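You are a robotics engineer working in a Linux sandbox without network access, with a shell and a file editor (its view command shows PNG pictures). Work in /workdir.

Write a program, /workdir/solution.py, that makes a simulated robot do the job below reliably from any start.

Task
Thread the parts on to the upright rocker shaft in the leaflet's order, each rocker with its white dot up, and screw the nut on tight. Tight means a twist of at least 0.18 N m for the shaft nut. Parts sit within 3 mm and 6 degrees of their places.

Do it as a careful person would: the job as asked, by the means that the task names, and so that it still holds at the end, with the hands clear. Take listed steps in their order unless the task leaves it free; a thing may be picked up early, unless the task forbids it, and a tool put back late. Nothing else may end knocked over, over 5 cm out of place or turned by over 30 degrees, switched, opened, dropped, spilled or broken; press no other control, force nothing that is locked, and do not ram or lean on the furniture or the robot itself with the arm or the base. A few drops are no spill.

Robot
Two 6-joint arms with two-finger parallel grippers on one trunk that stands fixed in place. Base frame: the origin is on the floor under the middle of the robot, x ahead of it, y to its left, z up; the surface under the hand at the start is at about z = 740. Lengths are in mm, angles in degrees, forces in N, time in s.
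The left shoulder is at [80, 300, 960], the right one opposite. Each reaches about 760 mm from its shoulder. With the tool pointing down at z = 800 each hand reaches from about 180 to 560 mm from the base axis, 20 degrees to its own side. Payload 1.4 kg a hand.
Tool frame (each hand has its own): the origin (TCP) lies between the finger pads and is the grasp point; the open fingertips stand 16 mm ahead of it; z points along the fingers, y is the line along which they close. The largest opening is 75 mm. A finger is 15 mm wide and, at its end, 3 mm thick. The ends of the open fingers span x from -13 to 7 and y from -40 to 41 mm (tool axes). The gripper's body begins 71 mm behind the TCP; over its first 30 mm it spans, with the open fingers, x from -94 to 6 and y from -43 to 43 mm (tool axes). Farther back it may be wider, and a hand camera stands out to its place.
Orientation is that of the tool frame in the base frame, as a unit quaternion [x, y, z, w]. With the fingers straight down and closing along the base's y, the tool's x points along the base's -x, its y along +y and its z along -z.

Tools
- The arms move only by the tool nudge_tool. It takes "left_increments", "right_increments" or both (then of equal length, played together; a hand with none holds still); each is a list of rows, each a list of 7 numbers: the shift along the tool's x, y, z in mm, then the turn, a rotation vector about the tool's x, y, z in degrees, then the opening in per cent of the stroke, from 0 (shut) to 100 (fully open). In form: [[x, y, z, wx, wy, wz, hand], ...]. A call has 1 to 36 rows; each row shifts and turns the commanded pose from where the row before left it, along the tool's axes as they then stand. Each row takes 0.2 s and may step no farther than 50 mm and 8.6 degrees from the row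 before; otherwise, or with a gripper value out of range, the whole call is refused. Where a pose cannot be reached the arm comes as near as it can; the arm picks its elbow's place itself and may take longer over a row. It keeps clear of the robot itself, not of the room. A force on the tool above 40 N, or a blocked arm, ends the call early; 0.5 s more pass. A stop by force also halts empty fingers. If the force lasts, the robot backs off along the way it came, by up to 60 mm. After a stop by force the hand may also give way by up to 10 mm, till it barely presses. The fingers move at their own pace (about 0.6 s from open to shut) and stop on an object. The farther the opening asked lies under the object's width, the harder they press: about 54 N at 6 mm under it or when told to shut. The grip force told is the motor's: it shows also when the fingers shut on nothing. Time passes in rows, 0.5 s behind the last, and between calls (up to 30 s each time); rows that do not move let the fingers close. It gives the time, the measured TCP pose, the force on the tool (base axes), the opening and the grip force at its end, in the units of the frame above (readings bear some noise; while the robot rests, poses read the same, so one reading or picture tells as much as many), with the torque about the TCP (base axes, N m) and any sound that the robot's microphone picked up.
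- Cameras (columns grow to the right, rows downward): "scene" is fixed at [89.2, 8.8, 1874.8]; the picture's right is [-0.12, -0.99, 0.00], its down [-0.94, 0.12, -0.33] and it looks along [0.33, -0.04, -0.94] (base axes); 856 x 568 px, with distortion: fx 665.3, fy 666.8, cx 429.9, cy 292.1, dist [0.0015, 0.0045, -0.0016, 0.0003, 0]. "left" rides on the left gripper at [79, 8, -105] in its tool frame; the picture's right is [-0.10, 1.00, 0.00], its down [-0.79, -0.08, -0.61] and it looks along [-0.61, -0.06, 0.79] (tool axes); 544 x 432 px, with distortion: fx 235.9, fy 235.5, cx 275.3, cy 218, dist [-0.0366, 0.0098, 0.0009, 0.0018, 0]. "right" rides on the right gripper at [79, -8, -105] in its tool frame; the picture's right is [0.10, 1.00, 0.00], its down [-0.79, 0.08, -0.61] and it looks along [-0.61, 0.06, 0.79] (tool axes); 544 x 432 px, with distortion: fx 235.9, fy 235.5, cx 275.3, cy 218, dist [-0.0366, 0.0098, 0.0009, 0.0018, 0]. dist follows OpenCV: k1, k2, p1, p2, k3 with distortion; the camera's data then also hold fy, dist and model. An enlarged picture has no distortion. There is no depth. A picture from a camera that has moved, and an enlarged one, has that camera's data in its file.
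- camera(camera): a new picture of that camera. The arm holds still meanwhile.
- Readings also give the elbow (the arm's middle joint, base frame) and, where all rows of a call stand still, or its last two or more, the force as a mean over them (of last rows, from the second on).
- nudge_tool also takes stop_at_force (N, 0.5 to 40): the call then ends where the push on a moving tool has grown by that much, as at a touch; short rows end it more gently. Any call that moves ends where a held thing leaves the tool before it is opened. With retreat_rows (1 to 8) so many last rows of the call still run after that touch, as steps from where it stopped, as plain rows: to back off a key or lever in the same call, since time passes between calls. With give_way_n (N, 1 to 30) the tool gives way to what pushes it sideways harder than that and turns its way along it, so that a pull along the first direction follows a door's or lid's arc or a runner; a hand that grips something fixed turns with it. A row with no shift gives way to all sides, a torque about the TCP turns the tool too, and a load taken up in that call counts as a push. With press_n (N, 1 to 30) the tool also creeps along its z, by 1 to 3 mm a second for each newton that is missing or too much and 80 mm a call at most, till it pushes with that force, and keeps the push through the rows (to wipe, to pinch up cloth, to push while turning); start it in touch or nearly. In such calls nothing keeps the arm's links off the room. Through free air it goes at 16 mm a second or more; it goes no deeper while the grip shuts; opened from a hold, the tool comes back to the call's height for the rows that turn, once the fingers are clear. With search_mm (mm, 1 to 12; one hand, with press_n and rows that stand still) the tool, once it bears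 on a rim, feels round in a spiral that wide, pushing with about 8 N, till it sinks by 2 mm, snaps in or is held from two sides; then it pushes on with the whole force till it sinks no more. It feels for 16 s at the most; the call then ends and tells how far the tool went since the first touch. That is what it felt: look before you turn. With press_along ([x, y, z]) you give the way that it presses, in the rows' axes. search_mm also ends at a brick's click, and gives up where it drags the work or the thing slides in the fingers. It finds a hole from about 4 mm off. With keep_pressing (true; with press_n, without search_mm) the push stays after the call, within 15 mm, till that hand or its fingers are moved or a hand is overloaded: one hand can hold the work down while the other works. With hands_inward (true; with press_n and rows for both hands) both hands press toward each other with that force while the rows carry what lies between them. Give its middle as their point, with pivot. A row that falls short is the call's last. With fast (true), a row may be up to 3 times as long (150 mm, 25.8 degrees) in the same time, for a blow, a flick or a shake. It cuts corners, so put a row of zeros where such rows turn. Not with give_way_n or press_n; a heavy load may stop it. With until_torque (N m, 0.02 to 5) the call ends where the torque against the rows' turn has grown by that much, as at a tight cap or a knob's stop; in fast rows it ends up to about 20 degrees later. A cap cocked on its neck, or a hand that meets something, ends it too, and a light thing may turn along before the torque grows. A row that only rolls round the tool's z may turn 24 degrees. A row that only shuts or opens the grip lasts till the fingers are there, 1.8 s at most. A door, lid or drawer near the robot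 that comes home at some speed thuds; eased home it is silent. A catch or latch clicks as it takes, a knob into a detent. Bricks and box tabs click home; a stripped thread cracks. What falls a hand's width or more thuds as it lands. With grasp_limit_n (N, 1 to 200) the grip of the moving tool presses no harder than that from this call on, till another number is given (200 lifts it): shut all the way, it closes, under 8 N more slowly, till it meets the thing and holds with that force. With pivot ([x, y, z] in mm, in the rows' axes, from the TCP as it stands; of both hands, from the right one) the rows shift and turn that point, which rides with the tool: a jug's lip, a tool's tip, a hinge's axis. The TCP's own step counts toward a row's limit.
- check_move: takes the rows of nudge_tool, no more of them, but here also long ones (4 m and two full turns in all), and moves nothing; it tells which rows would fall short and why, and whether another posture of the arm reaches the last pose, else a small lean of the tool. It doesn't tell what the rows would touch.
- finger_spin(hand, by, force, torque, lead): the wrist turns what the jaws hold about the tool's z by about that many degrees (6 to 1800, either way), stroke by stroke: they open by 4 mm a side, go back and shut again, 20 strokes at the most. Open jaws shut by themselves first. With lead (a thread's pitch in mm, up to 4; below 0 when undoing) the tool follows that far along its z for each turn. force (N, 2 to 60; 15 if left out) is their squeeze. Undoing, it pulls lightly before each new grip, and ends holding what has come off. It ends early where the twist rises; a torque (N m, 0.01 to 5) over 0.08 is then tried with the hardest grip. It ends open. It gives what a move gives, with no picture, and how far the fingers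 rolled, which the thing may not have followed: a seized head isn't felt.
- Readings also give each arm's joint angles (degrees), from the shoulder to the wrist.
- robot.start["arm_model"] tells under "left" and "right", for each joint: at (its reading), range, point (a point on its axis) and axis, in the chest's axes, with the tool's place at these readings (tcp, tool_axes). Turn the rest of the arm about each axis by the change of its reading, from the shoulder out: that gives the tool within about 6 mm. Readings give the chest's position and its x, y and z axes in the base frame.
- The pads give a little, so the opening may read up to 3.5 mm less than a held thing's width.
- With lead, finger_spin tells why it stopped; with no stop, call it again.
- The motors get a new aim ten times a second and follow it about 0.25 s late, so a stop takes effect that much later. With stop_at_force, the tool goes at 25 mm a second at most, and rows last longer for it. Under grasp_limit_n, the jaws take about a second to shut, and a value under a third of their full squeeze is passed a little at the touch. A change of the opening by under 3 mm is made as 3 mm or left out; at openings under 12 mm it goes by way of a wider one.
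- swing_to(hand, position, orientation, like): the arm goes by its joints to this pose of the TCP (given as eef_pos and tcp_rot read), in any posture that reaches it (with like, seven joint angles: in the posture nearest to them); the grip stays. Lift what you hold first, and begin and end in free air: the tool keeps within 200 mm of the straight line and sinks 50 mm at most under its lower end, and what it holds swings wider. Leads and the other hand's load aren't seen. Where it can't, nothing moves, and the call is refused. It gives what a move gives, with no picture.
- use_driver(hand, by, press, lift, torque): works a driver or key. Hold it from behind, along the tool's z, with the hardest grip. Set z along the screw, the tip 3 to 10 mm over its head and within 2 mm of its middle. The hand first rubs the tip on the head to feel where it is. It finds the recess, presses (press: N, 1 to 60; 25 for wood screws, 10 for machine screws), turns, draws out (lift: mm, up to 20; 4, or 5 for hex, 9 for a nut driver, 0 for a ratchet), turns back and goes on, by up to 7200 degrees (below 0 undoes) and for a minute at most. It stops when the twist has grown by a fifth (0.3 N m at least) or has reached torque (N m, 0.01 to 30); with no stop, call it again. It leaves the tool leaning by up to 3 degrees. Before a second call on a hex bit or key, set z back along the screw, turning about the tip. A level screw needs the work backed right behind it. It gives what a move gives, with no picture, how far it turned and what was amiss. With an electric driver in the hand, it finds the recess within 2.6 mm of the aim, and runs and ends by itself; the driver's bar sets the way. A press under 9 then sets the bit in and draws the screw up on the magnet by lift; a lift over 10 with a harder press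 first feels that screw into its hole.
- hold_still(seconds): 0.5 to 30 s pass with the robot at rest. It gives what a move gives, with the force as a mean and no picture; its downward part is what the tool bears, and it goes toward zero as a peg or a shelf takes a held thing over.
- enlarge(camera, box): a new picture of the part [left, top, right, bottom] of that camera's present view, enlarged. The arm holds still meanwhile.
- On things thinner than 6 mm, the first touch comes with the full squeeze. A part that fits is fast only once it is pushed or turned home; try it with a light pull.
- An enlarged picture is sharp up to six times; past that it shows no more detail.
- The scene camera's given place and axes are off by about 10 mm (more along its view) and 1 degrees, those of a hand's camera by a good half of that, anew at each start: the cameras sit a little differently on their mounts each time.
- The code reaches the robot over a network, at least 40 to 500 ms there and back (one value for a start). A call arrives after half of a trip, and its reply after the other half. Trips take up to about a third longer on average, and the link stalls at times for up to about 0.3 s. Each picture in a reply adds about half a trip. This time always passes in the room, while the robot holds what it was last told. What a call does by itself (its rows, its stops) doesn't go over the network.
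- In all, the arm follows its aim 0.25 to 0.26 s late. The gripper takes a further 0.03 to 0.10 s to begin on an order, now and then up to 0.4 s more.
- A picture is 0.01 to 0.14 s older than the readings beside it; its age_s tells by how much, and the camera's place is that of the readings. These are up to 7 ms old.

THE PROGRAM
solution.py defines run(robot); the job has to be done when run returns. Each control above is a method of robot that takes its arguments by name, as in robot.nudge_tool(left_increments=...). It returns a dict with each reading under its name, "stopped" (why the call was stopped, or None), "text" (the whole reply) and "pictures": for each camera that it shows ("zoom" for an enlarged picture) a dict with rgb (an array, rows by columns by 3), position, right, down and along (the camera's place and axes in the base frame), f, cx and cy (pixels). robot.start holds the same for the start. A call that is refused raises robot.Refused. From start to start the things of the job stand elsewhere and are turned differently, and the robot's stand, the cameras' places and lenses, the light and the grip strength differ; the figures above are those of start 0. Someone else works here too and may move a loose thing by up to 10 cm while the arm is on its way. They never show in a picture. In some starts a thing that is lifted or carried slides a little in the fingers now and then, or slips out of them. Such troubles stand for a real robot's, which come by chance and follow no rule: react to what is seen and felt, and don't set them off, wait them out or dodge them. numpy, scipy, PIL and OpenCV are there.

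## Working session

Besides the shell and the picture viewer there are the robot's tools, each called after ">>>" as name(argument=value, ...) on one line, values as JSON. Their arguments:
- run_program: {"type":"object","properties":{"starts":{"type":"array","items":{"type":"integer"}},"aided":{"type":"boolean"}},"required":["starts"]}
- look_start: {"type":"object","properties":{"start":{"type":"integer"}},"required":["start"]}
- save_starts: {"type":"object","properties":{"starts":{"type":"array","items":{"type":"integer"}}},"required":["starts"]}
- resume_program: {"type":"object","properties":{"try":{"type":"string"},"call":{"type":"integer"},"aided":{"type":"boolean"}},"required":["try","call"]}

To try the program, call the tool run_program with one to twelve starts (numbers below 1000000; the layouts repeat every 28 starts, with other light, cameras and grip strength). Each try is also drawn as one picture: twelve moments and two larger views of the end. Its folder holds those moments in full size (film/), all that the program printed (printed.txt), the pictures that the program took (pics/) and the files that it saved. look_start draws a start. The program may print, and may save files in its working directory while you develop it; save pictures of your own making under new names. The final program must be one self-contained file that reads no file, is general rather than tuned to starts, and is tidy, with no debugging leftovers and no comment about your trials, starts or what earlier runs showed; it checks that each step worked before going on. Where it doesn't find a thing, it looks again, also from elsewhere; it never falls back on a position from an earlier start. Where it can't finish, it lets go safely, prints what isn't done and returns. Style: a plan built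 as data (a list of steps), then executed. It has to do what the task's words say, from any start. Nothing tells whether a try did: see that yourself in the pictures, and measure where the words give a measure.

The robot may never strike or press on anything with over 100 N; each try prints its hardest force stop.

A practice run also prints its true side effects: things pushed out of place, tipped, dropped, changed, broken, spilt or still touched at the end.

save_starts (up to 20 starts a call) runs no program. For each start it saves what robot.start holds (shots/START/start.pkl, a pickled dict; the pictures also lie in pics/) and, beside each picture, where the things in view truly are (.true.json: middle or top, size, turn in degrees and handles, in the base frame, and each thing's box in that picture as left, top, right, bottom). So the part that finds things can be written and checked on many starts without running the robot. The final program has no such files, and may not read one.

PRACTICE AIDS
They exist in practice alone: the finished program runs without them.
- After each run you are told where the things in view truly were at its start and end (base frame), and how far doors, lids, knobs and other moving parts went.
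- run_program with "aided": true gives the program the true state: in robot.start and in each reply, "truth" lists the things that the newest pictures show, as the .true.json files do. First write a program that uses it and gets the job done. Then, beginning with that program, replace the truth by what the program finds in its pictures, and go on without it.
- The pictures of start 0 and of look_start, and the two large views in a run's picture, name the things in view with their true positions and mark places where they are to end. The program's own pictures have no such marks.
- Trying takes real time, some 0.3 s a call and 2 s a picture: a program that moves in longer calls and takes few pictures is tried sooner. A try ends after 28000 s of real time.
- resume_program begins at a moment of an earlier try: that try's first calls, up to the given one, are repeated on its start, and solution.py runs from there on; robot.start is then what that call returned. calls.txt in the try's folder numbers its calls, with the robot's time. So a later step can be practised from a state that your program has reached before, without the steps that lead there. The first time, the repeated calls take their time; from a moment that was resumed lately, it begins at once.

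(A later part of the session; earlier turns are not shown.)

```bash
cd /workdir && cat src/k_job.py
```

```text
# ---------------------------------------------------------------- the job

PLATE_VIEWS = [(0, 170, 170, 10), (-40, 150, 230, 25), (40, 150, 230, 25), (0, 110, 245, 35)]
FULL, LIGHT, GUIDING = 200, 6, 15     # grips, N
PITCH, TWIST = 1.5, 0.3


def steps_between(start, end, pitch):
    return np.linspace(start, end, int(np.max(np.abs(np.subtract(end, start)) / pitch)) + 2)[1:]


class Job:
    def __init__(self, robot):
        self.robot, self.bench = robot, Bench(robot)
        self.arms = [Arm(robot, name) for name in SIDES]
        self.regrips, self.tight = 0, False

    # -- getting ready

    def clear_view(self):
        for arm in self.arms:
            start = to_polar(arm.side, arm.pose)
            stops = [start, [*start[:2], 50, 0, 35, 0], [230, start[1], 50, 0, 20, 0], self.parking(arm)]
            arm.move(sweep(arm.side, np.array(stops), 28.0)[1:])

    @staticmethod
    def parking(arm):
        return np.array([230, 80 * arm.side, 50, 0, 20, 0])

    def park(self, arm):
        spot = from_polar(arm.side, self.parking(arm))[0]
        if norm(arm.miss(spot)[:3]) > 50:
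            arm.travel(spot, self.bench.room())

    def find_shaft(self):
        self.bench.find_plate()
        self.bench.survey()

    def calibrate_arms(self):
        for arm in self.arms:
            self.calibrate(arm)
            self.park(arm)

    def calibrate(self, arm):
        """Looks at the plate and its shaft from several sides to learn how far the arm's readings are off."""
        plate, room = self.bench.plate, self.bench.room()
        corners = carry(plate, np.vstack([SLAB, ROD]))
        sightings = 0
        for slant, distance, height, lean in PLATE_VIEWS:
            heading = to_polar(arm.side, plate)[1] + slant
            places = [plate[:3, 3] + turn(UP * heading) @ [-distance - more, 0, height] for more in range(0, 200, 20)]
            views = hand_pose(places, heading, lean)
            views = views[ease(arm, views[:, None], room, 75) > 6]
            if len(views) and arm.route(views[0], room) is not None:
                arm.travel(views[0], room)
                if sightings < 2:
                    arm.calibrate_camera()
                exact = spread(*np.zeros(6))
                sightings += arm.find(arm.view(corners, exact), FIXTURE, plate, exact, 0.45, (), 60) is not None
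        if not sightings:
            raise Trouble(f"the {arm.name} hand's camera does not find the plate")

    def make_room(self):
        """Slides parts that lie hard by the shaft into the open before the stack stands in the way."""
        for part in [part for part in self.bench.parts if self.bench.away(part.frame) < 70]:
            choices = slides(self.bench, part, holds_of(part.kind.sides, self.arms))
            choice = max(choices, key=lambda choice: choice.merit, default=None)
            if choice and choice.merit > 0:
                self.slide(choice)
                self.bench.survey()

    # -- on the bench

    def come_down(self, choice, height, opening):
        """Brings the fingertips on to the axis of a loose part, looking at it twice on the way."""
        part, (arm, slant, lean, _) = choice.part, choice.hold
        kind, room = part.kind, self.bench.room(without=part)
        arm.open_to(WIDE, grasp_limit_n=FULL)
        arm.travel(hand_on(part.frame, height + HOVER, slant, lean), self.bench.room())
        self.bench.parts.remove(part)
        for above, doubt in ((16, spread(6, 6, 0.5, 0.3, 0.3, 3)), (0, spread(1, 1, 0.5, 0.3, 0.3, 1))):
            frame = arm.find(arm.view(part.corners, doubt), kind.solids, part.frame, doubt, 0.42)
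            if frame is None:
                raise Trouble(f"the {kind.name} is not where it lay")
            part.frame = level(frame[:3, 3], yaw_of(frame if kind.sides else part.frame))
            if bench_ease([choice.hold], part.frame, height, opening, room)[0] < -4:
                raise Trouble(f"the {kind.name} lies otherwise than it did")
            if arm.opening > opening + 5:
                arm.open_to(opening)
            arm.move([hand_on(part.frame, height + above, slant, lean)], 10.0)
        arm.settle(hand_on(part.frame, height, slant, lean), (2.0, 2.0, 1.5))

    def pick(self, choice):
        arm = choice.hold.arm
        self.come_down(choice, choice.part.kind.grip_height, WIDE)
        self.take_hold(arm, choice.part, FULL)
        arm.move([moved(arm.pose, HOVER * UP)], 12.0)
        self.check_load(arm)

    @staticmethod
    def take_hold(arm, part, force):
        kind, held = part.kind, inverse(arm.pose) @ part.frame
        held[1, 3] = -held[1, 2] * kind.grip_height
        arm.open_to(0, grasp_limit_n=force)
        if not kind.width - 5 < arm.opening < kind.width + 3:
            raise Trouble(f"the fingers have not got the {kind.name} by its hub")
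        arm.load = Part(kind, held)

    @staticmethod
    def check_load(arm):
        if arm.opening < arm.load.kind.width - 8:
            raise Trouble(f"the {arm.load.kind.name} has left the fingers")

    def see_load(self, arm, also=(), screens=()):
        """Measures how the part sits in the hand; gives the picture, which takes in some more points."""
        self.check_load(arm)
        kind, heading = arm.load.kind, yaw_of(arm.pose) + 180
        picture = arm.picture(np.vstack([carry(arm.pose, arm.load.corners), *also]), 10)
        expected = arm.pose @ arm.load.frame
        expected = moved(expected, -arm.pose[:3, 1] * carry(arm.load.frame, kind.grip_height * UP)[1])
        screens = arm.hand_solids() + list(screens)
        for slip in (1, 3):
            doubt = turned_spread(heading, 2 * slip, 0.3, 2 * slip, 1, 5 * slip, 5 * slip)
            fit = locate(picture, kind.solids, expected, doubt, screens, 40 * slip)
            if fit.quality > 0.5:
                break
        if fit.quality < 0.3:
            raise Trouble(f"the {kind.name} is not to be made out in the hand")
        arm.load.frame = inverse(arm.pose) @ fit.frame
        return picture

    @staticmethod
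    def bearing_at(arm, frame):
        """The pose of the hand that has its load in this pose."""
        return frame @ inverse(arm.load.frame)

    def lay_down(self, arm, place):
        arm.travel(self.bearing_at(arm, moved(place, HOVER * UP)), self.bench.room())
        self.see_load(arm)
        arm.move([self.bearing_at(arm, moved(place, 6 * UP))], 12.0)
        arm.move([self.bearing_at(arm, moved(place, -1 * UP))], 3.0, free=False)
        self.let_go(arm, WIDE)
        arm.move([moved(arm.pose, HOVER * UP)], 12.0)

    @staticmethod
    def let_go(arm, opening):
        arm.load = None
        arm.open_to(opening)

    def lay(self, choice):
        self.pick(choice)
        self.lay_down(choice.hold.arm, choice.goal)
        self.park(choice.hold.arm)

    def slide(self, choice):
        part, (arm, slant, lean, _) = choice.part, choice.hold
        self.come_down(choice, part.kind.height + 1, 0)
        end = level([*choice.goal[:2, 3], part.frame[2, 3]], yaw_of(part.frame))
        arm.move([hand_on(frame, part.kind.height + 1, slant, lean) for frame in
                  (pose(place, end[:3, :3]) for place in steps_between(part.frame[:3, 3], end[:3, 3], 8))], 10.0)
        arm.move([moved(arm.pose, HOVER * UP)], 10.0)
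        self.park(arm)

    def fetch(self, kind):
        """Gets a part of this kind into a hand, in a hold that can take it to its seat."""
        for _ in range(6):
            self.bench.survey()
            parts = [part for part in self.bench.parts if part.kind is kind]
            if not parts:
                self.bench.strangers = []
                raise Trouble(f"no {kind.name} is to be seen")
            choice = choose(self.bench, self.arms, parts)
            if choice.how == "take":
                self.pick(choice)
                return choice.hold, choice.goal
            getattr(self, choice.how)(choice)
        raise Trouble(f"no good hold on a {kind.name} was found")

    # -- on the shaft

    def see_shaft(self, arm, height):
        """Measures the load and, about this height, the shaft; gives the place of the shaft's foot as it seems."""
        bench = self.bench
        centre = bench.on_shaft(height)
        below = [moved(centre, rise * UP)[:3, 3] for rise in (-45, 0)]
        picture = self.see_load(arm, below, placed(shaft(), bench.plate))
        solids = placed(shaft(bench.seat), bench.plate)
        if height < bench.seat + 40:
            solids += bench.stack[-1].solids if bench.stack else placed(plate(), bench.plate)
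        solids = [(solid, inverse(centre) @ frame) for solid, frame in solids]
        screens = arm.hand_solids() + Part(arm.load.kind, arm.pose @ arm.load.frame).solids
        frame = arm.find(picture, solids, centre, spread(*np.zeros(6)), 0.3, screens, 8)
        if frame is None:
            raise Trouble("the shaft is not to be made out")
        return frame[:3, 3] - height * UP

    def aim_at_tip(self, arm, heading):
        """Brings the load just over the tip; gives its pose there, taken down to the shaft's foot."""
        foot = self.bench.plate[:3, 3]
        arm.travel(self.bearing_at(arm, level(foot + OVER_TIP * UP, self.yaw_for(arm, heading))), self.bench.room())
        for height in (10, 4):
            foot = self.see_shaft(arm, TIP)
            target = self.bearing_at(arm, level(foot + (TIP + height) * UP, self.yaw_for(arm, heading)))
            if arm.freedom(target[None])[0] < -4:
                raise Trouble(f"the {arm.load.kind.name} has turned in the fingers")
            arm.move([target], 6.0)
        arm.settle(target, (1.5, 1.5, 6))
        return level(foot, self.yaw_for(arm, heading))

    @staticmethod
    def yaw_for(arm, heading):
        """The yaw that the load has when it is level and the hand has this heading."""
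        return heading + 90 - np.degrees(np.arctan2(arm.load.frame[1, 1], arm.load.frame[1, 0]))

    def lower(self, arm, foot, height, step, slack):
        """Takes the load down the shaft to a height, and checks that it has got there."""
        target = self.bearing_at(arm, moved(foot, height * UP))
        start = arm.pose[2, 3] - target[2, 3]
        arm.move([moved(target, rise * UP) for rise in steps_between(start, 0, step)], step + 3, free=False)
        if arm.miss(target)[2] < -slack:
            arm.move([moved(target, 0.8 * arm.miss(target)[2] * UP)], step + 3, free=False)
        self.check_load(arm)
        if arm.miss(target)[2] < -slack:
            raise Trouble(f"the {arm.load.kind.name} does not go down the shaft")

    def lean_back(self, arm, frame, lean):
        """Lets the load, which the shaft keeps level, turn between the fingers while the hand leans further."""
        start = self.bearing_at(arm, frame)
        centre = frame[:3, 3] + arm.load.kind.grip_height * UP
        angles = steps_between(0, to_polar(arm.side, start)[4] - lean, 3.0)
        poses = [swung(start, centre, start[:3, 1] * angle) for angle in angles]
        arm.open_to(0, grasp_limit_n=LIGHT)
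        arm.move(poses, 7.0, free=False)
        arm.load.frame = inverse(poses[-1]) @ frame
        arm.open_to(0, grasp_limit_n=GUIDING)

    def swing(self, arm, frame, angle):
        arm.move([self.bearing_at(arm, moved(frame, spin=UP * part)) for part in steps_between(0, angle, 5.0)],
                 12.0, free=False)

    def leave_seat(self, arm):
        self.let_go(arm, arm.load.kind.width + 14)
        arm.move([backed_off(arm.pose)], 10.0)
        self.park(arm)

    def thread(self, kind):
        bench = self.bench
        (arm, _, lean, _), course = self.fetch(kind)
        foot = self.aim_at_tip(arm, course.first)
        self.lower(arm, foot, TIP - 9, 3.0, 5.0)
        middle = max(LEAN_HEIGHT, bench.seat + 3)
        self.lower(arm, foot, middle, 4.0, 6.0)
        if course.lean != lean:
            self.lean_back(arm, moved(foot, middle * UP), course.lean)
        if kind.sides:
            self.swing(arm, moved(foot, middle * UP), wrap(yaw_of(bench.plate) - yaw_of(foot)))
            foot = level(foot[:3, 3], yaw_of(bench.plate))
            for above in (course.drop + 16, course.drop + 5):
                self.lower(arm, foot, min(middle, bench.seat + above), 10.0, 8.0)
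                foot = level(self.see_shaft(arm, bench.seat), yaw_of(foot))
        self.lower(arm, foot, bench.seat + course.drop + 0.5, 4.0, 6.0)
        self.leave_seat(arm)

    def is_threaded(self, kind):
        self.bench.newest, self.regrips = self.bench.find_on_shaft(kind), 0
        return self.bench.newest is not None

    def see_on_shaft(self, arm, part):
        """The pose of a part on the shaft, as it seems to an empty hand."""
        doubt = spread(0.3, 0.3, 1.5, 1, 1, 1)
        screens = placed(shaft(), self.bench.plate)
        frame = arm.find(arm.view(part.corners, doubt), part.kind.solids, part.frame, doubt, 0.35, screens)
        if frame is None:
            raise Trouble(f"the {part.kind.name} is not to be made out on the shaft")
        return level(frame[:3, 3], yaw_of(part.frame))

    def amiss(self):
        """Whether the newest part is too far from its place; a little more passes once it has been put right."""
        frame, slack = self.bench.newest.frame, min(self.regrips, 3)
        askew = abs(wrap(yaw_of(frame) - yaw_of(self.bench.plate))) if self.bench.newest.kind.sides else 0
        return askew > 2.2 + 0.7 * slack or frame[2, 3] - TABLE - self.bench.seat > 3.5

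    def put_right(self, kind):
        """Takes the newest part by its hub once more, if need be, to turn it to its place and push it home."""
        if not self.amiss():
            return
        bench, part = self.bench, self.bench.newest
        self.regrips += 1
        bench.survey()
        (arm, slant, lean, _), angle = best_regrip(bench, self.arms, part)
        arm.open_to(kind.width + 18, grasp_limit_n=FULL)
        arm.travel(backed_off(hand_on(part.frame, kind.grip_height, slant, lean)), bench.room())
        frame = self.see_on_shaft(arm, part)
        grip = hand_on(frame, kind.grip_height, slant, lean)
        arm.move([grip], 8.0)
        arm.settle(grip)
        self.take_hold(arm, Part(kind, frame), GUIDING)
        self.swing(arm, moved(frame, 2 * UP), angle)
        self.lower(arm, level(frame[:3, 3] - (part.frame[2, 3] - TABLE) * UP, yaw_of(frame) + angle), bench.seat, 4.0, 6.0)
        self.leave_seat(arm)

    def is_in_place(self, kind):
        if self.regrips:
            self.bench.newest = self.bench.find_on_shaft(kind) or self.bench.newest
        if self.amiss():
            return False
        self.bench.stack.append(Part(kind, level(self.bench.on_shaft(self.bench.seat)[:3, 3], yaw_of(self.bench.newest.frame))))
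        self.bench.newest = None
        return True

    # -- the nut

    def start_nut(self, kind):
        """Sets the nut on the tip and turns it into the thread."""
        (arm, *_), course = self.fetch(kind)
        foot = self.aim_at_tip(arm, course.first)
        self.lower(arm, foot, THREAD_START, 2.0, 4.0)
        self.swing(arm, moved(foot, (THREAD_START - 1.5) * UP), -FIRST_TURN)
        self.leave_seat(arm)

    def tighten(self, kind):
        """Turns the nut stroke by stroke until it holds against the twist.

        The strokes are quick, since the stack creeps round for as long as the nut drags on it.
        """
        bench, nut = self.bench, self.bench.newest
        arm, lean, headings = best_strokes(bench, self.arms)

        def around(some_headings, sink=0.0):
            return grip_pose(nut.frame[:3, 3] + (kind.grip_height - sink) * UP, some_headings, lean)

        arm.open_to(WIDE, grasp_limit_n=FULL)
        arm.travel(backed_off(around(headings[0])), bench.room())
        nut.frame = self.see_on_shaft(arm, nut)
        for stroke in range(int(9 * 360 / np.ptp(headings))):
            arm.move(around(headings[::-1] if stroke else headings[:1]), 17.0 if stroke else 8.0)
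            if stroke % 4 == 0:
                nut.frame = self.see_on_shaft(arm, nut)
            arm.settle(around(headings[0]))
            self.take_hold(arm, nut, FULL)
            ran_free = arm.follow(around(headings[1:], 1.0), 17.0, free=False, fast=True, until_torque=TWIST)
            self.tight = "torque" in arm.reply["stopped"] if not ran_free else arm.torque[2] > TWIST
            self.let_go(arm, WIDE)
            if self.tight or not ran_free:
                break
            nut.frame = moved(nut.frame, -UP * PITCH * np.ptp(headings) / 360)
        arm.move([backed_off(arm.pose)], 10.0)
        self.park(arm)

    def is_tight(self, kind):
        self.bench.newest = self.bench.find_on_shaft(kind) or self.bench.newest
        return self.tight and self.bench.newest.frame[2, 3] < TABLE + self.bench.seat + 2.5

    # -- when a step fails

    def recover(self):
        for arm in self.arms:
            if arm.load and arm.opening > 10 and self.bench.away(arm.pose) > 30:
                self.lay_down(arm, level(self.bench.clearings[0], self.yaw_for(arm, to_polar(arm.side, level(self.bench.clearings[0]))[1])))
            self.let_go(arm, WIDE)
            if self.bench.away(arm.pose) < 30:
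                arm.move([backed_off(arm.pose)], 10.0)
            elif arm.pose[2, 3] < TABLE + HOVER:
                arm.move([moved(arm.pose, HOVER * UP)], 10.0)
            self.park(arm)


Step = namedtuple("Step", "name act check things", defaults=(None, ()))
ORDER = [INLET, PEDESTAL, EXHAUST, SPRING] * 2 + [INLET, PEDESTAL, EXHAUST, COLLAR]
PLAN = [Step("clear the scene camera's view", Job.clear_view),
        Step("find the shaft", Job.find_shaft),
        Step("calibrate the arms", Job.calibrate_arms),
        Step("make room round the shaft", Job.make_room),
        *(step for kind in ORDER for step in (
            Step(f"thread on a {kind.name}", Job.thread, Job.is_threaded, [kind]),
            Step(f"set the {kind.name} in its place", Job.put_right, Job.is_in_place, [kind]))),
        Step("start the nut on its thread", Job.start_nut, Job.is_threaded, [NUT]),
        Step("screw the nut on tight", Job.tighten, Job.is_tight, [NUT])]
TRIES = 5


def carry_out(job, step):
    for _ in range(TRIES):
        try:
            step.act(job, *step.things)
            if step.check is None:
                return True
        except Trouble as trouble:
            print(f"{step.name}: {trouble}")
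            job.recover()
        if step.check and step.check(job, *step.things):
            return True
    return False


def run(robot):
    job = Job(robot)
    for number, step in enumerate(PLAN):
        if not carry_out(job, step):
            print("Not done:", ", ".join(step.name for step in PLAN[number:]))
            return
```

```bash
cd /workdir && cat src/a_geom.py src/b_shapes.py src/c_fit.py
```

```text
import functools
import itertools
from collections import namedtuple

import cv2
import numpy as np
from scipy import ndimage
from scipy.sparse.csgraph import dijkstra
from scipy.spatial import ConvexHull, cKDTree
from scipy.spatial.transform import Rotation

UP = np.array([0.0, 0.0, 1.0])


# ---------------------------------------------------------------- poses

def turn(vector):
    """Rotation matrix of a rotation vector in degrees."""
    return cv2.Rodrigues(np.radians(np.asarray(vector, float)))[0]


def turn_vector(matrix):
    return Rotation.from_matrix(matrix[:3, :3]).as_rotvec(degrees=True)


def pose(place=(0, 0, 0), axes=np.eye(3)):
    result = np.eye(4)
    result[:3, :3], result[:3, 3] = axes, place
    return result


def level(place, yaw=0.0):
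    return pose(place, turn([0, 0, yaw]))


def inverse(frame):
    return pose(-frame[:3, :3].T @ frame[:3, 3], frame[:3, :3].T)


def carry(frame, points):
    return np.asarray(points, float) @ frame[:3, :3].T + frame[:3, 3]


def moved(frame, shift=(0, 0, 0), spin=(0, 0, 0)):
    """The frame shifted, and turned about its own origin, both in the outer axes."""
    return pose(frame[:3, 3] + shift, turn(spin) @ frame[:3, :3])


def swung(frame, centre, spin):
    """The frame turned about a centre."""
    return pose(centre, turn(spin)) @ pose(-centre) @ frame


def difference(frame, origin):
    """The shift and turn that take the origin to the frame."""
    return np.r_[frame[:3, 3] - origin[:3, 3], turn_vector(frame @ inverse(origin))]


def spread(*deviations):
    return np.diag(np.maximum(deviations, 1e-2) ** 2)


def turned_spread(yaw, *deviations):
    """A spread along level axes that are turned by this yaw."""
    axes = np.kron(np.eye(2), turn(UP * yaw))
    return axes @ spread(*deviations) @ axes.T


def yaw_of(frame):
    return np.degrees(np.arctan2(frame[1, 0], frame[0, 0]))


def tilt_of(frame):
    return np.degrees(np.arccos(np.clip(frame[2, 2], -1, 1)))


def wrap(angle):
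    return (angle + 180.0) % 360.0 - 180.0


def unit(vectors):
    return vectors / (np.linalg.norm(vectors, axis=-1, keepdims=True) + 1e-12)


def norm(vectors):
    return np.linalg.norm(vectors, axis=-1)


# ---------------------------------------------------------------- shapes

def line_points(a, b, pitch):
    count = max(1, int(round(norm(b - a) / pitch)))
    share = (np.arange(count)[:, None] + 0.5) / count
    return a + share * (b - a), np.tile(unit(b - a), (count, 1))


def ring_points(radius, height, pitch):
    angle = np.linspace(0, 2 * np.pi, max(10, int(2 * np.pi * radius / pitch)), endpoint=False)
    c, s = np.cos(angle), np.sin(angle)
    return np.c_[radius * c, radius * s, np.full_like(c, height)], np.c_[-s, c, 0 * c]


class Turned:
    """A solid of revolution about its z; outer and inner are lists of (radius, height)."""

    def __init__(self, outer, inner=None, frame=np.eye(4), rims=None):
        self.outer = np.array(outer, float)
        self.inner = None if inner is None else np.array(inner, float)
        self.frame = frame
        self.rims = list(outer) + list(inner or []) if rims is None else rims

    def edges(self, eye, pitch):
        found = [ring_points(r, h, pitch) for r, h in self.rims]
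        away, bearing = np.hypot(eye[0], eye[1]), np.arctan2(eye[1], eye[0])
        for (r0, h0), (r1, h1) in zip(self.outer, self.outer[1:]):
            cosine = (r0 + (r1 - r0) / (h1 - h0) * (eye[2] - h0)) / (away + 1e-9)
            if abs(cosine) < 1 and h1 - h0 > 1.5:
                for angle in bearing + np.arccos(cosine) * np.array([1, -1]):
                    c, s = np.cos(angle), np.sin(angle)
                    found.append(line_points(np.array([r0 * c, r0 * s, h0]), np.array([r1 * c, r1 * s, h1]), pitch))
        return found

    def holds(self, points):
        radius, height = np.hypot(points[..., 0], points[..., 1]), points[..., 2]
        inside = (height > self.outer[0, 1] + 0.05) & (height < self.outer[-1, 1] - 0.05)
        inside &= radius < np.interp(height, self.outer[:, 1], self.outer[:, 0]) - 0.1
        if self.inner is not None:
            inside &= radius > np.interp(height, self.inner[:, 1], self.inner[:, 0]) + 0.1
        return inside


class Block:
    """The convex hull of some corners."""

    def __init__(self, corners, frame=np.eye(4), drawn=True):
        self.corners, self.frame = np.array(corners, float), frame
        hull = ConvexHull(self.corners)
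        self.planes = np.unique(hull.equations.round(5), axis=0)
        self.creases = [self.corners[np.delete(hull.simplices[i], k)]
                        for i, others in enumerate(hull.neighbors) for k, j in enumerate(others)
                        if drawn and i < j and hull.equations[i, :3] @ hull.equations[j, :3] < 0.95]

    def edges(self, eye, pitch):
        return [line_points(a, b, pitch) for a, b in self.creases if norm(b - a) > 2.5]

    def holds(self, points):
        return (points @ self.planes[:, :3].T + self.planes[:, 3]).max(-1) < -0.05


class Spot:
    """A painted circle in its xy plane."""

    def __init__(self, radius, frame):
        self.radius, self.frame = radius, frame

    def edges(self, eye, pitch):
        return [ring_points(self.radius, 0.0, pitch)]

    def holds(self, points):
        return np.zeros(points.shape[:-1], bool)


def prism(outline, low, high, **options):
    return Block([(x, y, z) for x, y in outline for z in (low, high)], **options)


def bevelled(half, bevel, frame):
    """A box with all its edges bevelled."""
    return Block([sign * (np.array(half) - bevel * (1 - np.eye(3)[axis]))
                  for sign in np.array(list(itertools.product((1, -1), repeat=3))) for axis in range(3)], frame)


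def bush(radius, height, bevel, lead, rims=None):
    return Turned([(radius - bevel, 0), (radius, bevel), (radius, height - bevel), (radius - bevel, height)],
                  [(7.4 + lead, 0), (7.4, lead), (7.4, height - lead), (7.4 + lead, height)], rims=rims)


def rocker(nose):
    across = pose((-27, 0, 7), turn([-90, 0, 0]))
    return [bush(12.5, 14, 0.5, 1.0, [(12.5, 0.5), (12.5, 13.5), (7.4, 13), (7.4, 1), (8.5, 14), (9.7, 14)]),
            prism([(8, 7.7), (nose + 2.2, 5), (nose + 2.2, -2.1), (8, -7.8)], 2, 12),
            prism([(-8, 8), (-27, 3.6), (-27, -3.6), (-8, -8)], 2, 12),
            Turned([(5.3, 0.55), (5.3, 13.45)], frame=pose((nose, -0.5, 0))),
            Spot(3.6, pose((12 + nose * 0.22, 0.4, 12.05))),
            Turned([(6.1, -5.4), (6.1, 5.4)], frame=across),
            Turned([(4.9, 5.4), (4.9, 10)], frame=across, rims=[(4.9, 10)]),
            Turned([(2.8, -12.4), (2.8, 13.3)], frame=across)]


def pedestal():
    holes = [Spot(3.35, pose((x, y, 9), turn([90, 0, 0]))) for x in (-18, 18) for y in (-23.9, -32.1)]
    return [bush(13.6, 18, 0.6, 1.0, [(13.6, 0.6), (13, 18), (13.6, 17.4), (7.4, 1), (7.4, 17), (8.4, 18)]),
            prism([(9, -10), (12, -24), (-12, -24), (-9, -10)], 0, 18),
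            bevelled((24, 4, 9), 1.0, pose((0, -28, 9)))] + holes


def spring():
    return [Turned([(10.65, 0.4), (10.65, 19.5)], [(7.5, 0.4), (7.5, 19.5)])]


def collar():
    return [Turned([(12.9, 0.2), (12.9, 7.8)], [(7.5, 0.2), (7.5, 7.8)])]


def nut():
    return [Turned([(10.25, 0), (10.25, 4), (14.3, 4.05), (14.3, 12.7), (13.6, 14)], [(5.4, 0), (5.4, 13.5)],
                   rims=[(10.25, 0), (14.3, 4.05), (13.6, 14), (5.4, 13.5), (5.4, 0)])]


SEAT, SHOULDER, THREAD_START, TIP = 30.0, 213.7, 224.5, 230.7


def plate():
    bolts = [Turned([(5.8, 10.3), (5.8, 15.7), (2.8, 15.8), (2.8, 18.5)], frame=pose((x, y, 0)),
                    rims=[(5.8, 10.3), (5.8, 15.7), (2.8, 18.5)]) for x in (-38.9, 38.9) for y in (-28.9, 28.9)]
    slab = Block([(x * (49.8 - inset), y * (39.8 - inset), z) for x in (1, -1) for y in (1, -1)
                  for inset, z in ((0, 0.5), (0, 7.5), (2.5, 10.3))])
    return [slab, Turned([(16.85, 10.3), (16.85, 23.5)]), Turned([(11.7, 23.5), (11.7, 29.6)])] + bolts


def shaft(start=SEAT):
    return [Turned([(6.92, start), (6.92, SHOULDER), (4.7, SHOULDER + 2.4), (4.7, TIP - 2.5), (3.7, TIP)],
                   rims=[(6.92, SHOULDER), (3.7, TIP)])]


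def placed(shape, frame):
    """The solids of a shape as (solid, frame) pairs."""
    return [(solid, frame @ solid.frame) for solid in shape]


def outline(solids, eye, pitch, screens=()):
    """Points and tangents on those edges of the solids that can be seen from the eye."""
    points, tangents = [], []
    for solid, frame in solids:
        for p, t in solid.edges(carry(inverse(frame), eye), pitch):
            points.append(carry(frame, p))
            tangents.append(t @ frame[:3, :3].T)
    points, tangents = np.vstack(points), np.vstack(tangents)
    steps = np.r_[0.4, 0.8, 1.4, 2.2, 3.2, np.arange(4.5, 30, 2), np.arange(32, 90, 5)]
    for solid, frame in list(solids) + list(screens):
        back = inverse(frame)
        start = carry(back, points)
        way = unit(carry(back, eye) - start)
        seen = ~solid.holds(start[:, None] + steps[:, None] * way[:, None]).any(1)
        points, tangents = points[seen], tangents[seen]
    return points, tangents


# ---------------------------------------------------------------- fitting shapes to pictures

Fit = namedtuple("Fit", "frame quality doubt")     # quality: the share of the outline that lies on edges


class Picture:
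    """A picture without distortion, and the pose of its camera."""

    def __init__(self, shot, frame=None):
        self.rgb = np.ascontiguousarray(shot["rgb"])
        self.f, self.middle = shot["f"], np.array([shot["cx"], shot["cy"]], float)
        if shot.get("dist") is not None:
            given = np.array([[self.f, 0, shot["cx"]], [0, shot.get("fy", self.f), shot["cy"]], [0, 0, 1]])
            square = given.copy()
            square[1, 1] = self.f
            maps = cv2.initUndistortRectifyMap(given, np.array(shot["dist"], float), None, square,
                                               self.rgb.shape[1::-1], cv2.CV_32FC1)
            self.rgb = cv2.remap(self.rgb, *maps, cv2.INTER_CUBIC, borderMode=cv2.BORDER_REPLICATE)
        self.frame = camera_pose(shot) if frame is None else frame
        self.size = np.array(self.rgb.shape[1::-1])
        self.hidden = np.zeros(self.rgb.shape[:2], np.uint8)
        self._slopes = {}

    def project(self, points):
        local = carry(inverse(self.frame), points)
        return self.f * local[..., :2] / np.maximum(local[..., 2:], 1.0) + self.middle

    def shows(self, pixels, border=2):
        cells = np.clip(pixels, 0, self.size - 1).astype(int)
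        inside = ((pixels >= border) & (pixels <= self.size - 1 - border)).all(-1)
        return inside & (self.hidden[cells[..., 1], cells[..., 0]] == 0)

    def hide(self, corners):
        """Leaves out what lies behind the convex hull of these corners."""
        pixels = np.clip(self.project(corners), -20000, 20000).astype(np.int32)
        cv2.fillConvexPoly(self.hidden, cv2.convexHull(pixels), 1)

    def scale(self, point):
        """Pixels to the millimetre at a point."""
        return self.f / max(carry(inverse(self.frame), point)[2], 20.0)

    def normals(self, points, tangents):
        pixels = self.project(points)
        along = unit(self.project(points + 0.1 * tangents) - pixels)
        return pixels, np.c_[-along[:, 1], along[:, 0]]

    def slopes(self, blur, shrink=1):
        """The colour structure tensor (xx, xy, yy), relative to the local brightness."""
        if (blur, shrink) not in self._slopes:
            image = cv2.GaussianBlur(self.rgb.astype(np.float32), (0, 0), blur * shrink)[::shrink, ::shrink]
            light = cv2.GaussianBlur(image.mean(2), (0, 0), 6)[..., None] + 15
            gx, gy = (cv2.Scharr(image, -1, dx, 1 - dx) / (32 * light) for dx in (1, 0))
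            self._slopes[blur, shrink] = np.dstack([(gx * gx).sum(2), (gx * gy).sum(2), (gy * gy).sum(2)])
        return self._slopes[blur, shrink]

    def grain(self, blur, shrink=1):
        """Edge directions as doubled angles, of length one where an edge is distinct."""
        xx, xy, yy = self.slopes(blur, shrink).transpose(2, 0, 1)
        floor = 3 * np.median(xx + yy) + 0.012 ** 2
        return np.dstack([xx - yy, 2 * xy]) / (xx + yy + floor)[..., None]


def camera_pose(shot):
    axes = np.array([shot["right"], shot["down"], shot["along"]], float).T
    return pose(shot["position"], Rotation.from_matrix(axes).as_matrix())


def sample(image, pixels):
    flat = pixels.reshape(-1, 1, 2).astype(np.float32)
    parts = [cv2.remap(image, flat[i:i + 30000], None, cv2.INTER_LINEAR) for i in range(0, len(flat), 30000)]
    return np.concatenate(parts).reshape(pixels.shape[:-1] + image.shape[2:])


def doubled(normals):
    return np.c_[normals[:, 0] ** 2 - normals[:, 1] ** 2, 2 * normals[:, 0] * normals[:, 1]].astype(np.float32)


def search(picture, solids, guesses, reach, screens=(), detail=2.0, pitch=1.5, keep=1):
    """Slides each guessed pose up to reach mm across the picture; gives the best (score, pose) pairs."""
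    eye = picture.frame[:3, 3]
    scale = picture.scale(guesses[0][:3, 3])
    shrink = max(1, int(round(scale / detail)))
    span = int(np.ceil(reach * scale / shrink))
    field = picture.grain(0.8, shrink) * (picture.hidden[::shrink, ::shrink, None] == 0)
    field = np.pad(field, ((2 * span + 1,) * 2,) * 2 + ((0, 0),))
    limit = np.array(field.shape[1::-1]) - 2 * span - 1
    results, known = [], {}
    for guess in guesses:
        key = tuple((carry(inverse(guess), eye) / norm(eye - guess[:3, 3]) * 6).round())
        if key not in known:
            known[key] = outline(solids, carry(inverse(guess), eye), pitch,
                                 [(s, inverse(guess) @ f) for s, f in screens])
        points, tangents = known[key]
        pixels, normals = picture.normals(carry(guess, points), tangents @ guess[:3, :3].T)
        corners = np.round(pixels / shrink).astype(int) + span + 1
        usable = ((corners >= 0) & (corners <= limit)).all(1)
        total = np.zeros((2 * span + 1,) * 2, np.float32)
        for (u, v), weight in zip(corners[usable], doubled(normals)[usable]):
            total += field[v:v + 2 * span + 1, u:u + 2 * span + 1] @ weight
        v, u = np.unravel_index(total.argmax(), total.shape)
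        shift = np.array([u - span, v - span, 0]) * shrink / picture.scale(guess[:3, 3])
        count = max(picture.shows(pixels).sum(), 0.5 * len(points), 1)
        results.append((total.max() / count, moved(guess, picture.frame[:3, :3] @ shift)))
    return sorted(results, key=lambda result: -result[0])[:keep]


def nearest_edges(picture, pixels, normals, reach):
    """For each pixel the offset along its normal to the likeliest edge, and how distinct that is."""
    offsets = np.arange(-reach - 0.5, reach + 0.6, 0.5)
    tensor = sample(picture.slopes(0.8), pixels[:, None] + offsets[:, None] * normals[:, None])
    nx, ny = normals[:, :1], normals[:, 1:]
    across = np.maximum(tensor[..., 0] * nx * nx + 2 * tensor[..., 1] * nx * ny + tensor[..., 2] * ny * ny, 0)
    whole = tensor[..., 0] + tensor[..., 2]
    strength = np.sqrt(across)
    distinct = np.clip(2 * across - whole, 0, None) / (whole + 0.03 ** 2)
    peak = (strength[:, 1:-1] >= strength[:, :-2]) & (strength[:, 1:-1] > strength[:, 2:])
    merit = peak * distinct[:, 1:-1] * strength[:, 1:-1] ** 0.3 * np.exp(-(offsets[1:-1] / reach) ** 2 * 1.5)
    best, rows = merit.argmax(1) + 1, np.arange(len(pixels))
    window = np.clip(best[:, None] + np.arange(-2, 3), 0, len(offsets) - 1)
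    mass = np.clip(strength[rows[:, None], window] - 0.6 * strength[rows, best, None], 0, None) + 1e-9
    return (mass * offsets[window]).sum(1) / mass.sum(1), distinct[rows, best] * (merit.max(1) > 0)


def least_doubt(picture, frame):
    """What one picture leaves open however sharp it is; that is most along the line of sight."""
    sight = 0.008 * np.r_[frame[:3, 3] - picture.frame[:3, 3], 0, 0, 0]
    return spread(0.25, 0.25, 0.25, 0.3, 0.3, 0.3) + np.outer(sight, sight)


def refine(pictures, solids, start, doubt, screens=(), prior=None, pitch=1.0, reaches=(5, 4, 3, 2.5, 2, 2, 2)):
    """Draws a pose on to the edges in the pictures; doubt is the prior's covariance (3 shifts, 3 turns)."""
    frame, prior = start, start if prior is None else prior
    stiffness = np.linalg.inv(doubt)
    for number, reach in enumerate(reaches):
        if number in (0, 3):
            seen = [outline(solids, carry(inverse(frame), p.frame[:3, 3]), pitch,
                            [(s, inverse(frame) @ f) for s, f in screens]) for p in pictures]
        matrix = stiffness.copy()
        pull = stiffness @ difference(prior, frame)
        hits = count = 0
        for picture, (points, tangents) in zip(pictures, seen):
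            points = carry(frame, points)
            pixels, normals = picture.normals(points, tangents @ frame[:3, :3].T)
            inside = picture.shows(pixels, reach + 1)
            if not inside.any():
                continue
            points, pixels, normals = points[inside], pixels[inside], normals[inside]
            offset, distinct = nearest_edges(picture, pixels, normals, reach)
            local = carry(inverse(picture.frame), points)
            rate = np.c_[normals, -(normals * local[:, :2]).sum(1) / local[:, 2]] * picture.f / local[:, 2:]
            rate = rate @ picture.frame[:3, :3].T
            rate = np.c_[rate, np.radians(np.cross(points - frame[:3, 3], rate))]
            weight = distinct / (1 + (offset / (0.4 * reach)) ** 2) / 2.0 ** 2
            known = (rate.T * weight) @ rate
            soften = np.linalg.inv(np.eye(6) + known @ least_doubt(picture, frame))
            matrix += soften @ known
            pull += soften @ (rate.T * weight) @ offset
            hits += (np.minimum(2 * distinct, 1) * (np.abs(offset) < 1.3)).sum()
            count += len(offset)
        step = np.linalg.solve(matrix, pull)
        frame = moved(frame, step[:3], step[3:])
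    return Fit(frame, hits / max(count, 30), np.linalg.inv(matrix))



def locate(picture, solids, prior, doubt, screens=(), tries=24, pitch=1.0):
    """The best fit of a thing that is expected near the prior pose."""
    draws = np.random.default_rng(0).multivariate_normal(np.zeros(6), doubt, tries)
    draws[0] = 0
    view = unit(prior[:3, 3] - picture.frame[:3, 3])
    guesses = [moved(prior, view * (draw[:3] @ view), draw[3:]) for draw in draws]
    reach = 2 + 3 * np.sqrt(np.linalg.eigvalsh(doubt[:3, :3]).max())
    starts = [frame for _, frame in search(picture, solids, guesses, reach, screens, pitch=1.5 * pitch, keep=3)]
    return max((refine([picture], solids, start, doubt, screens, prior, pitch) for start in starts),
               key=lambda fit: fit.quality)
```

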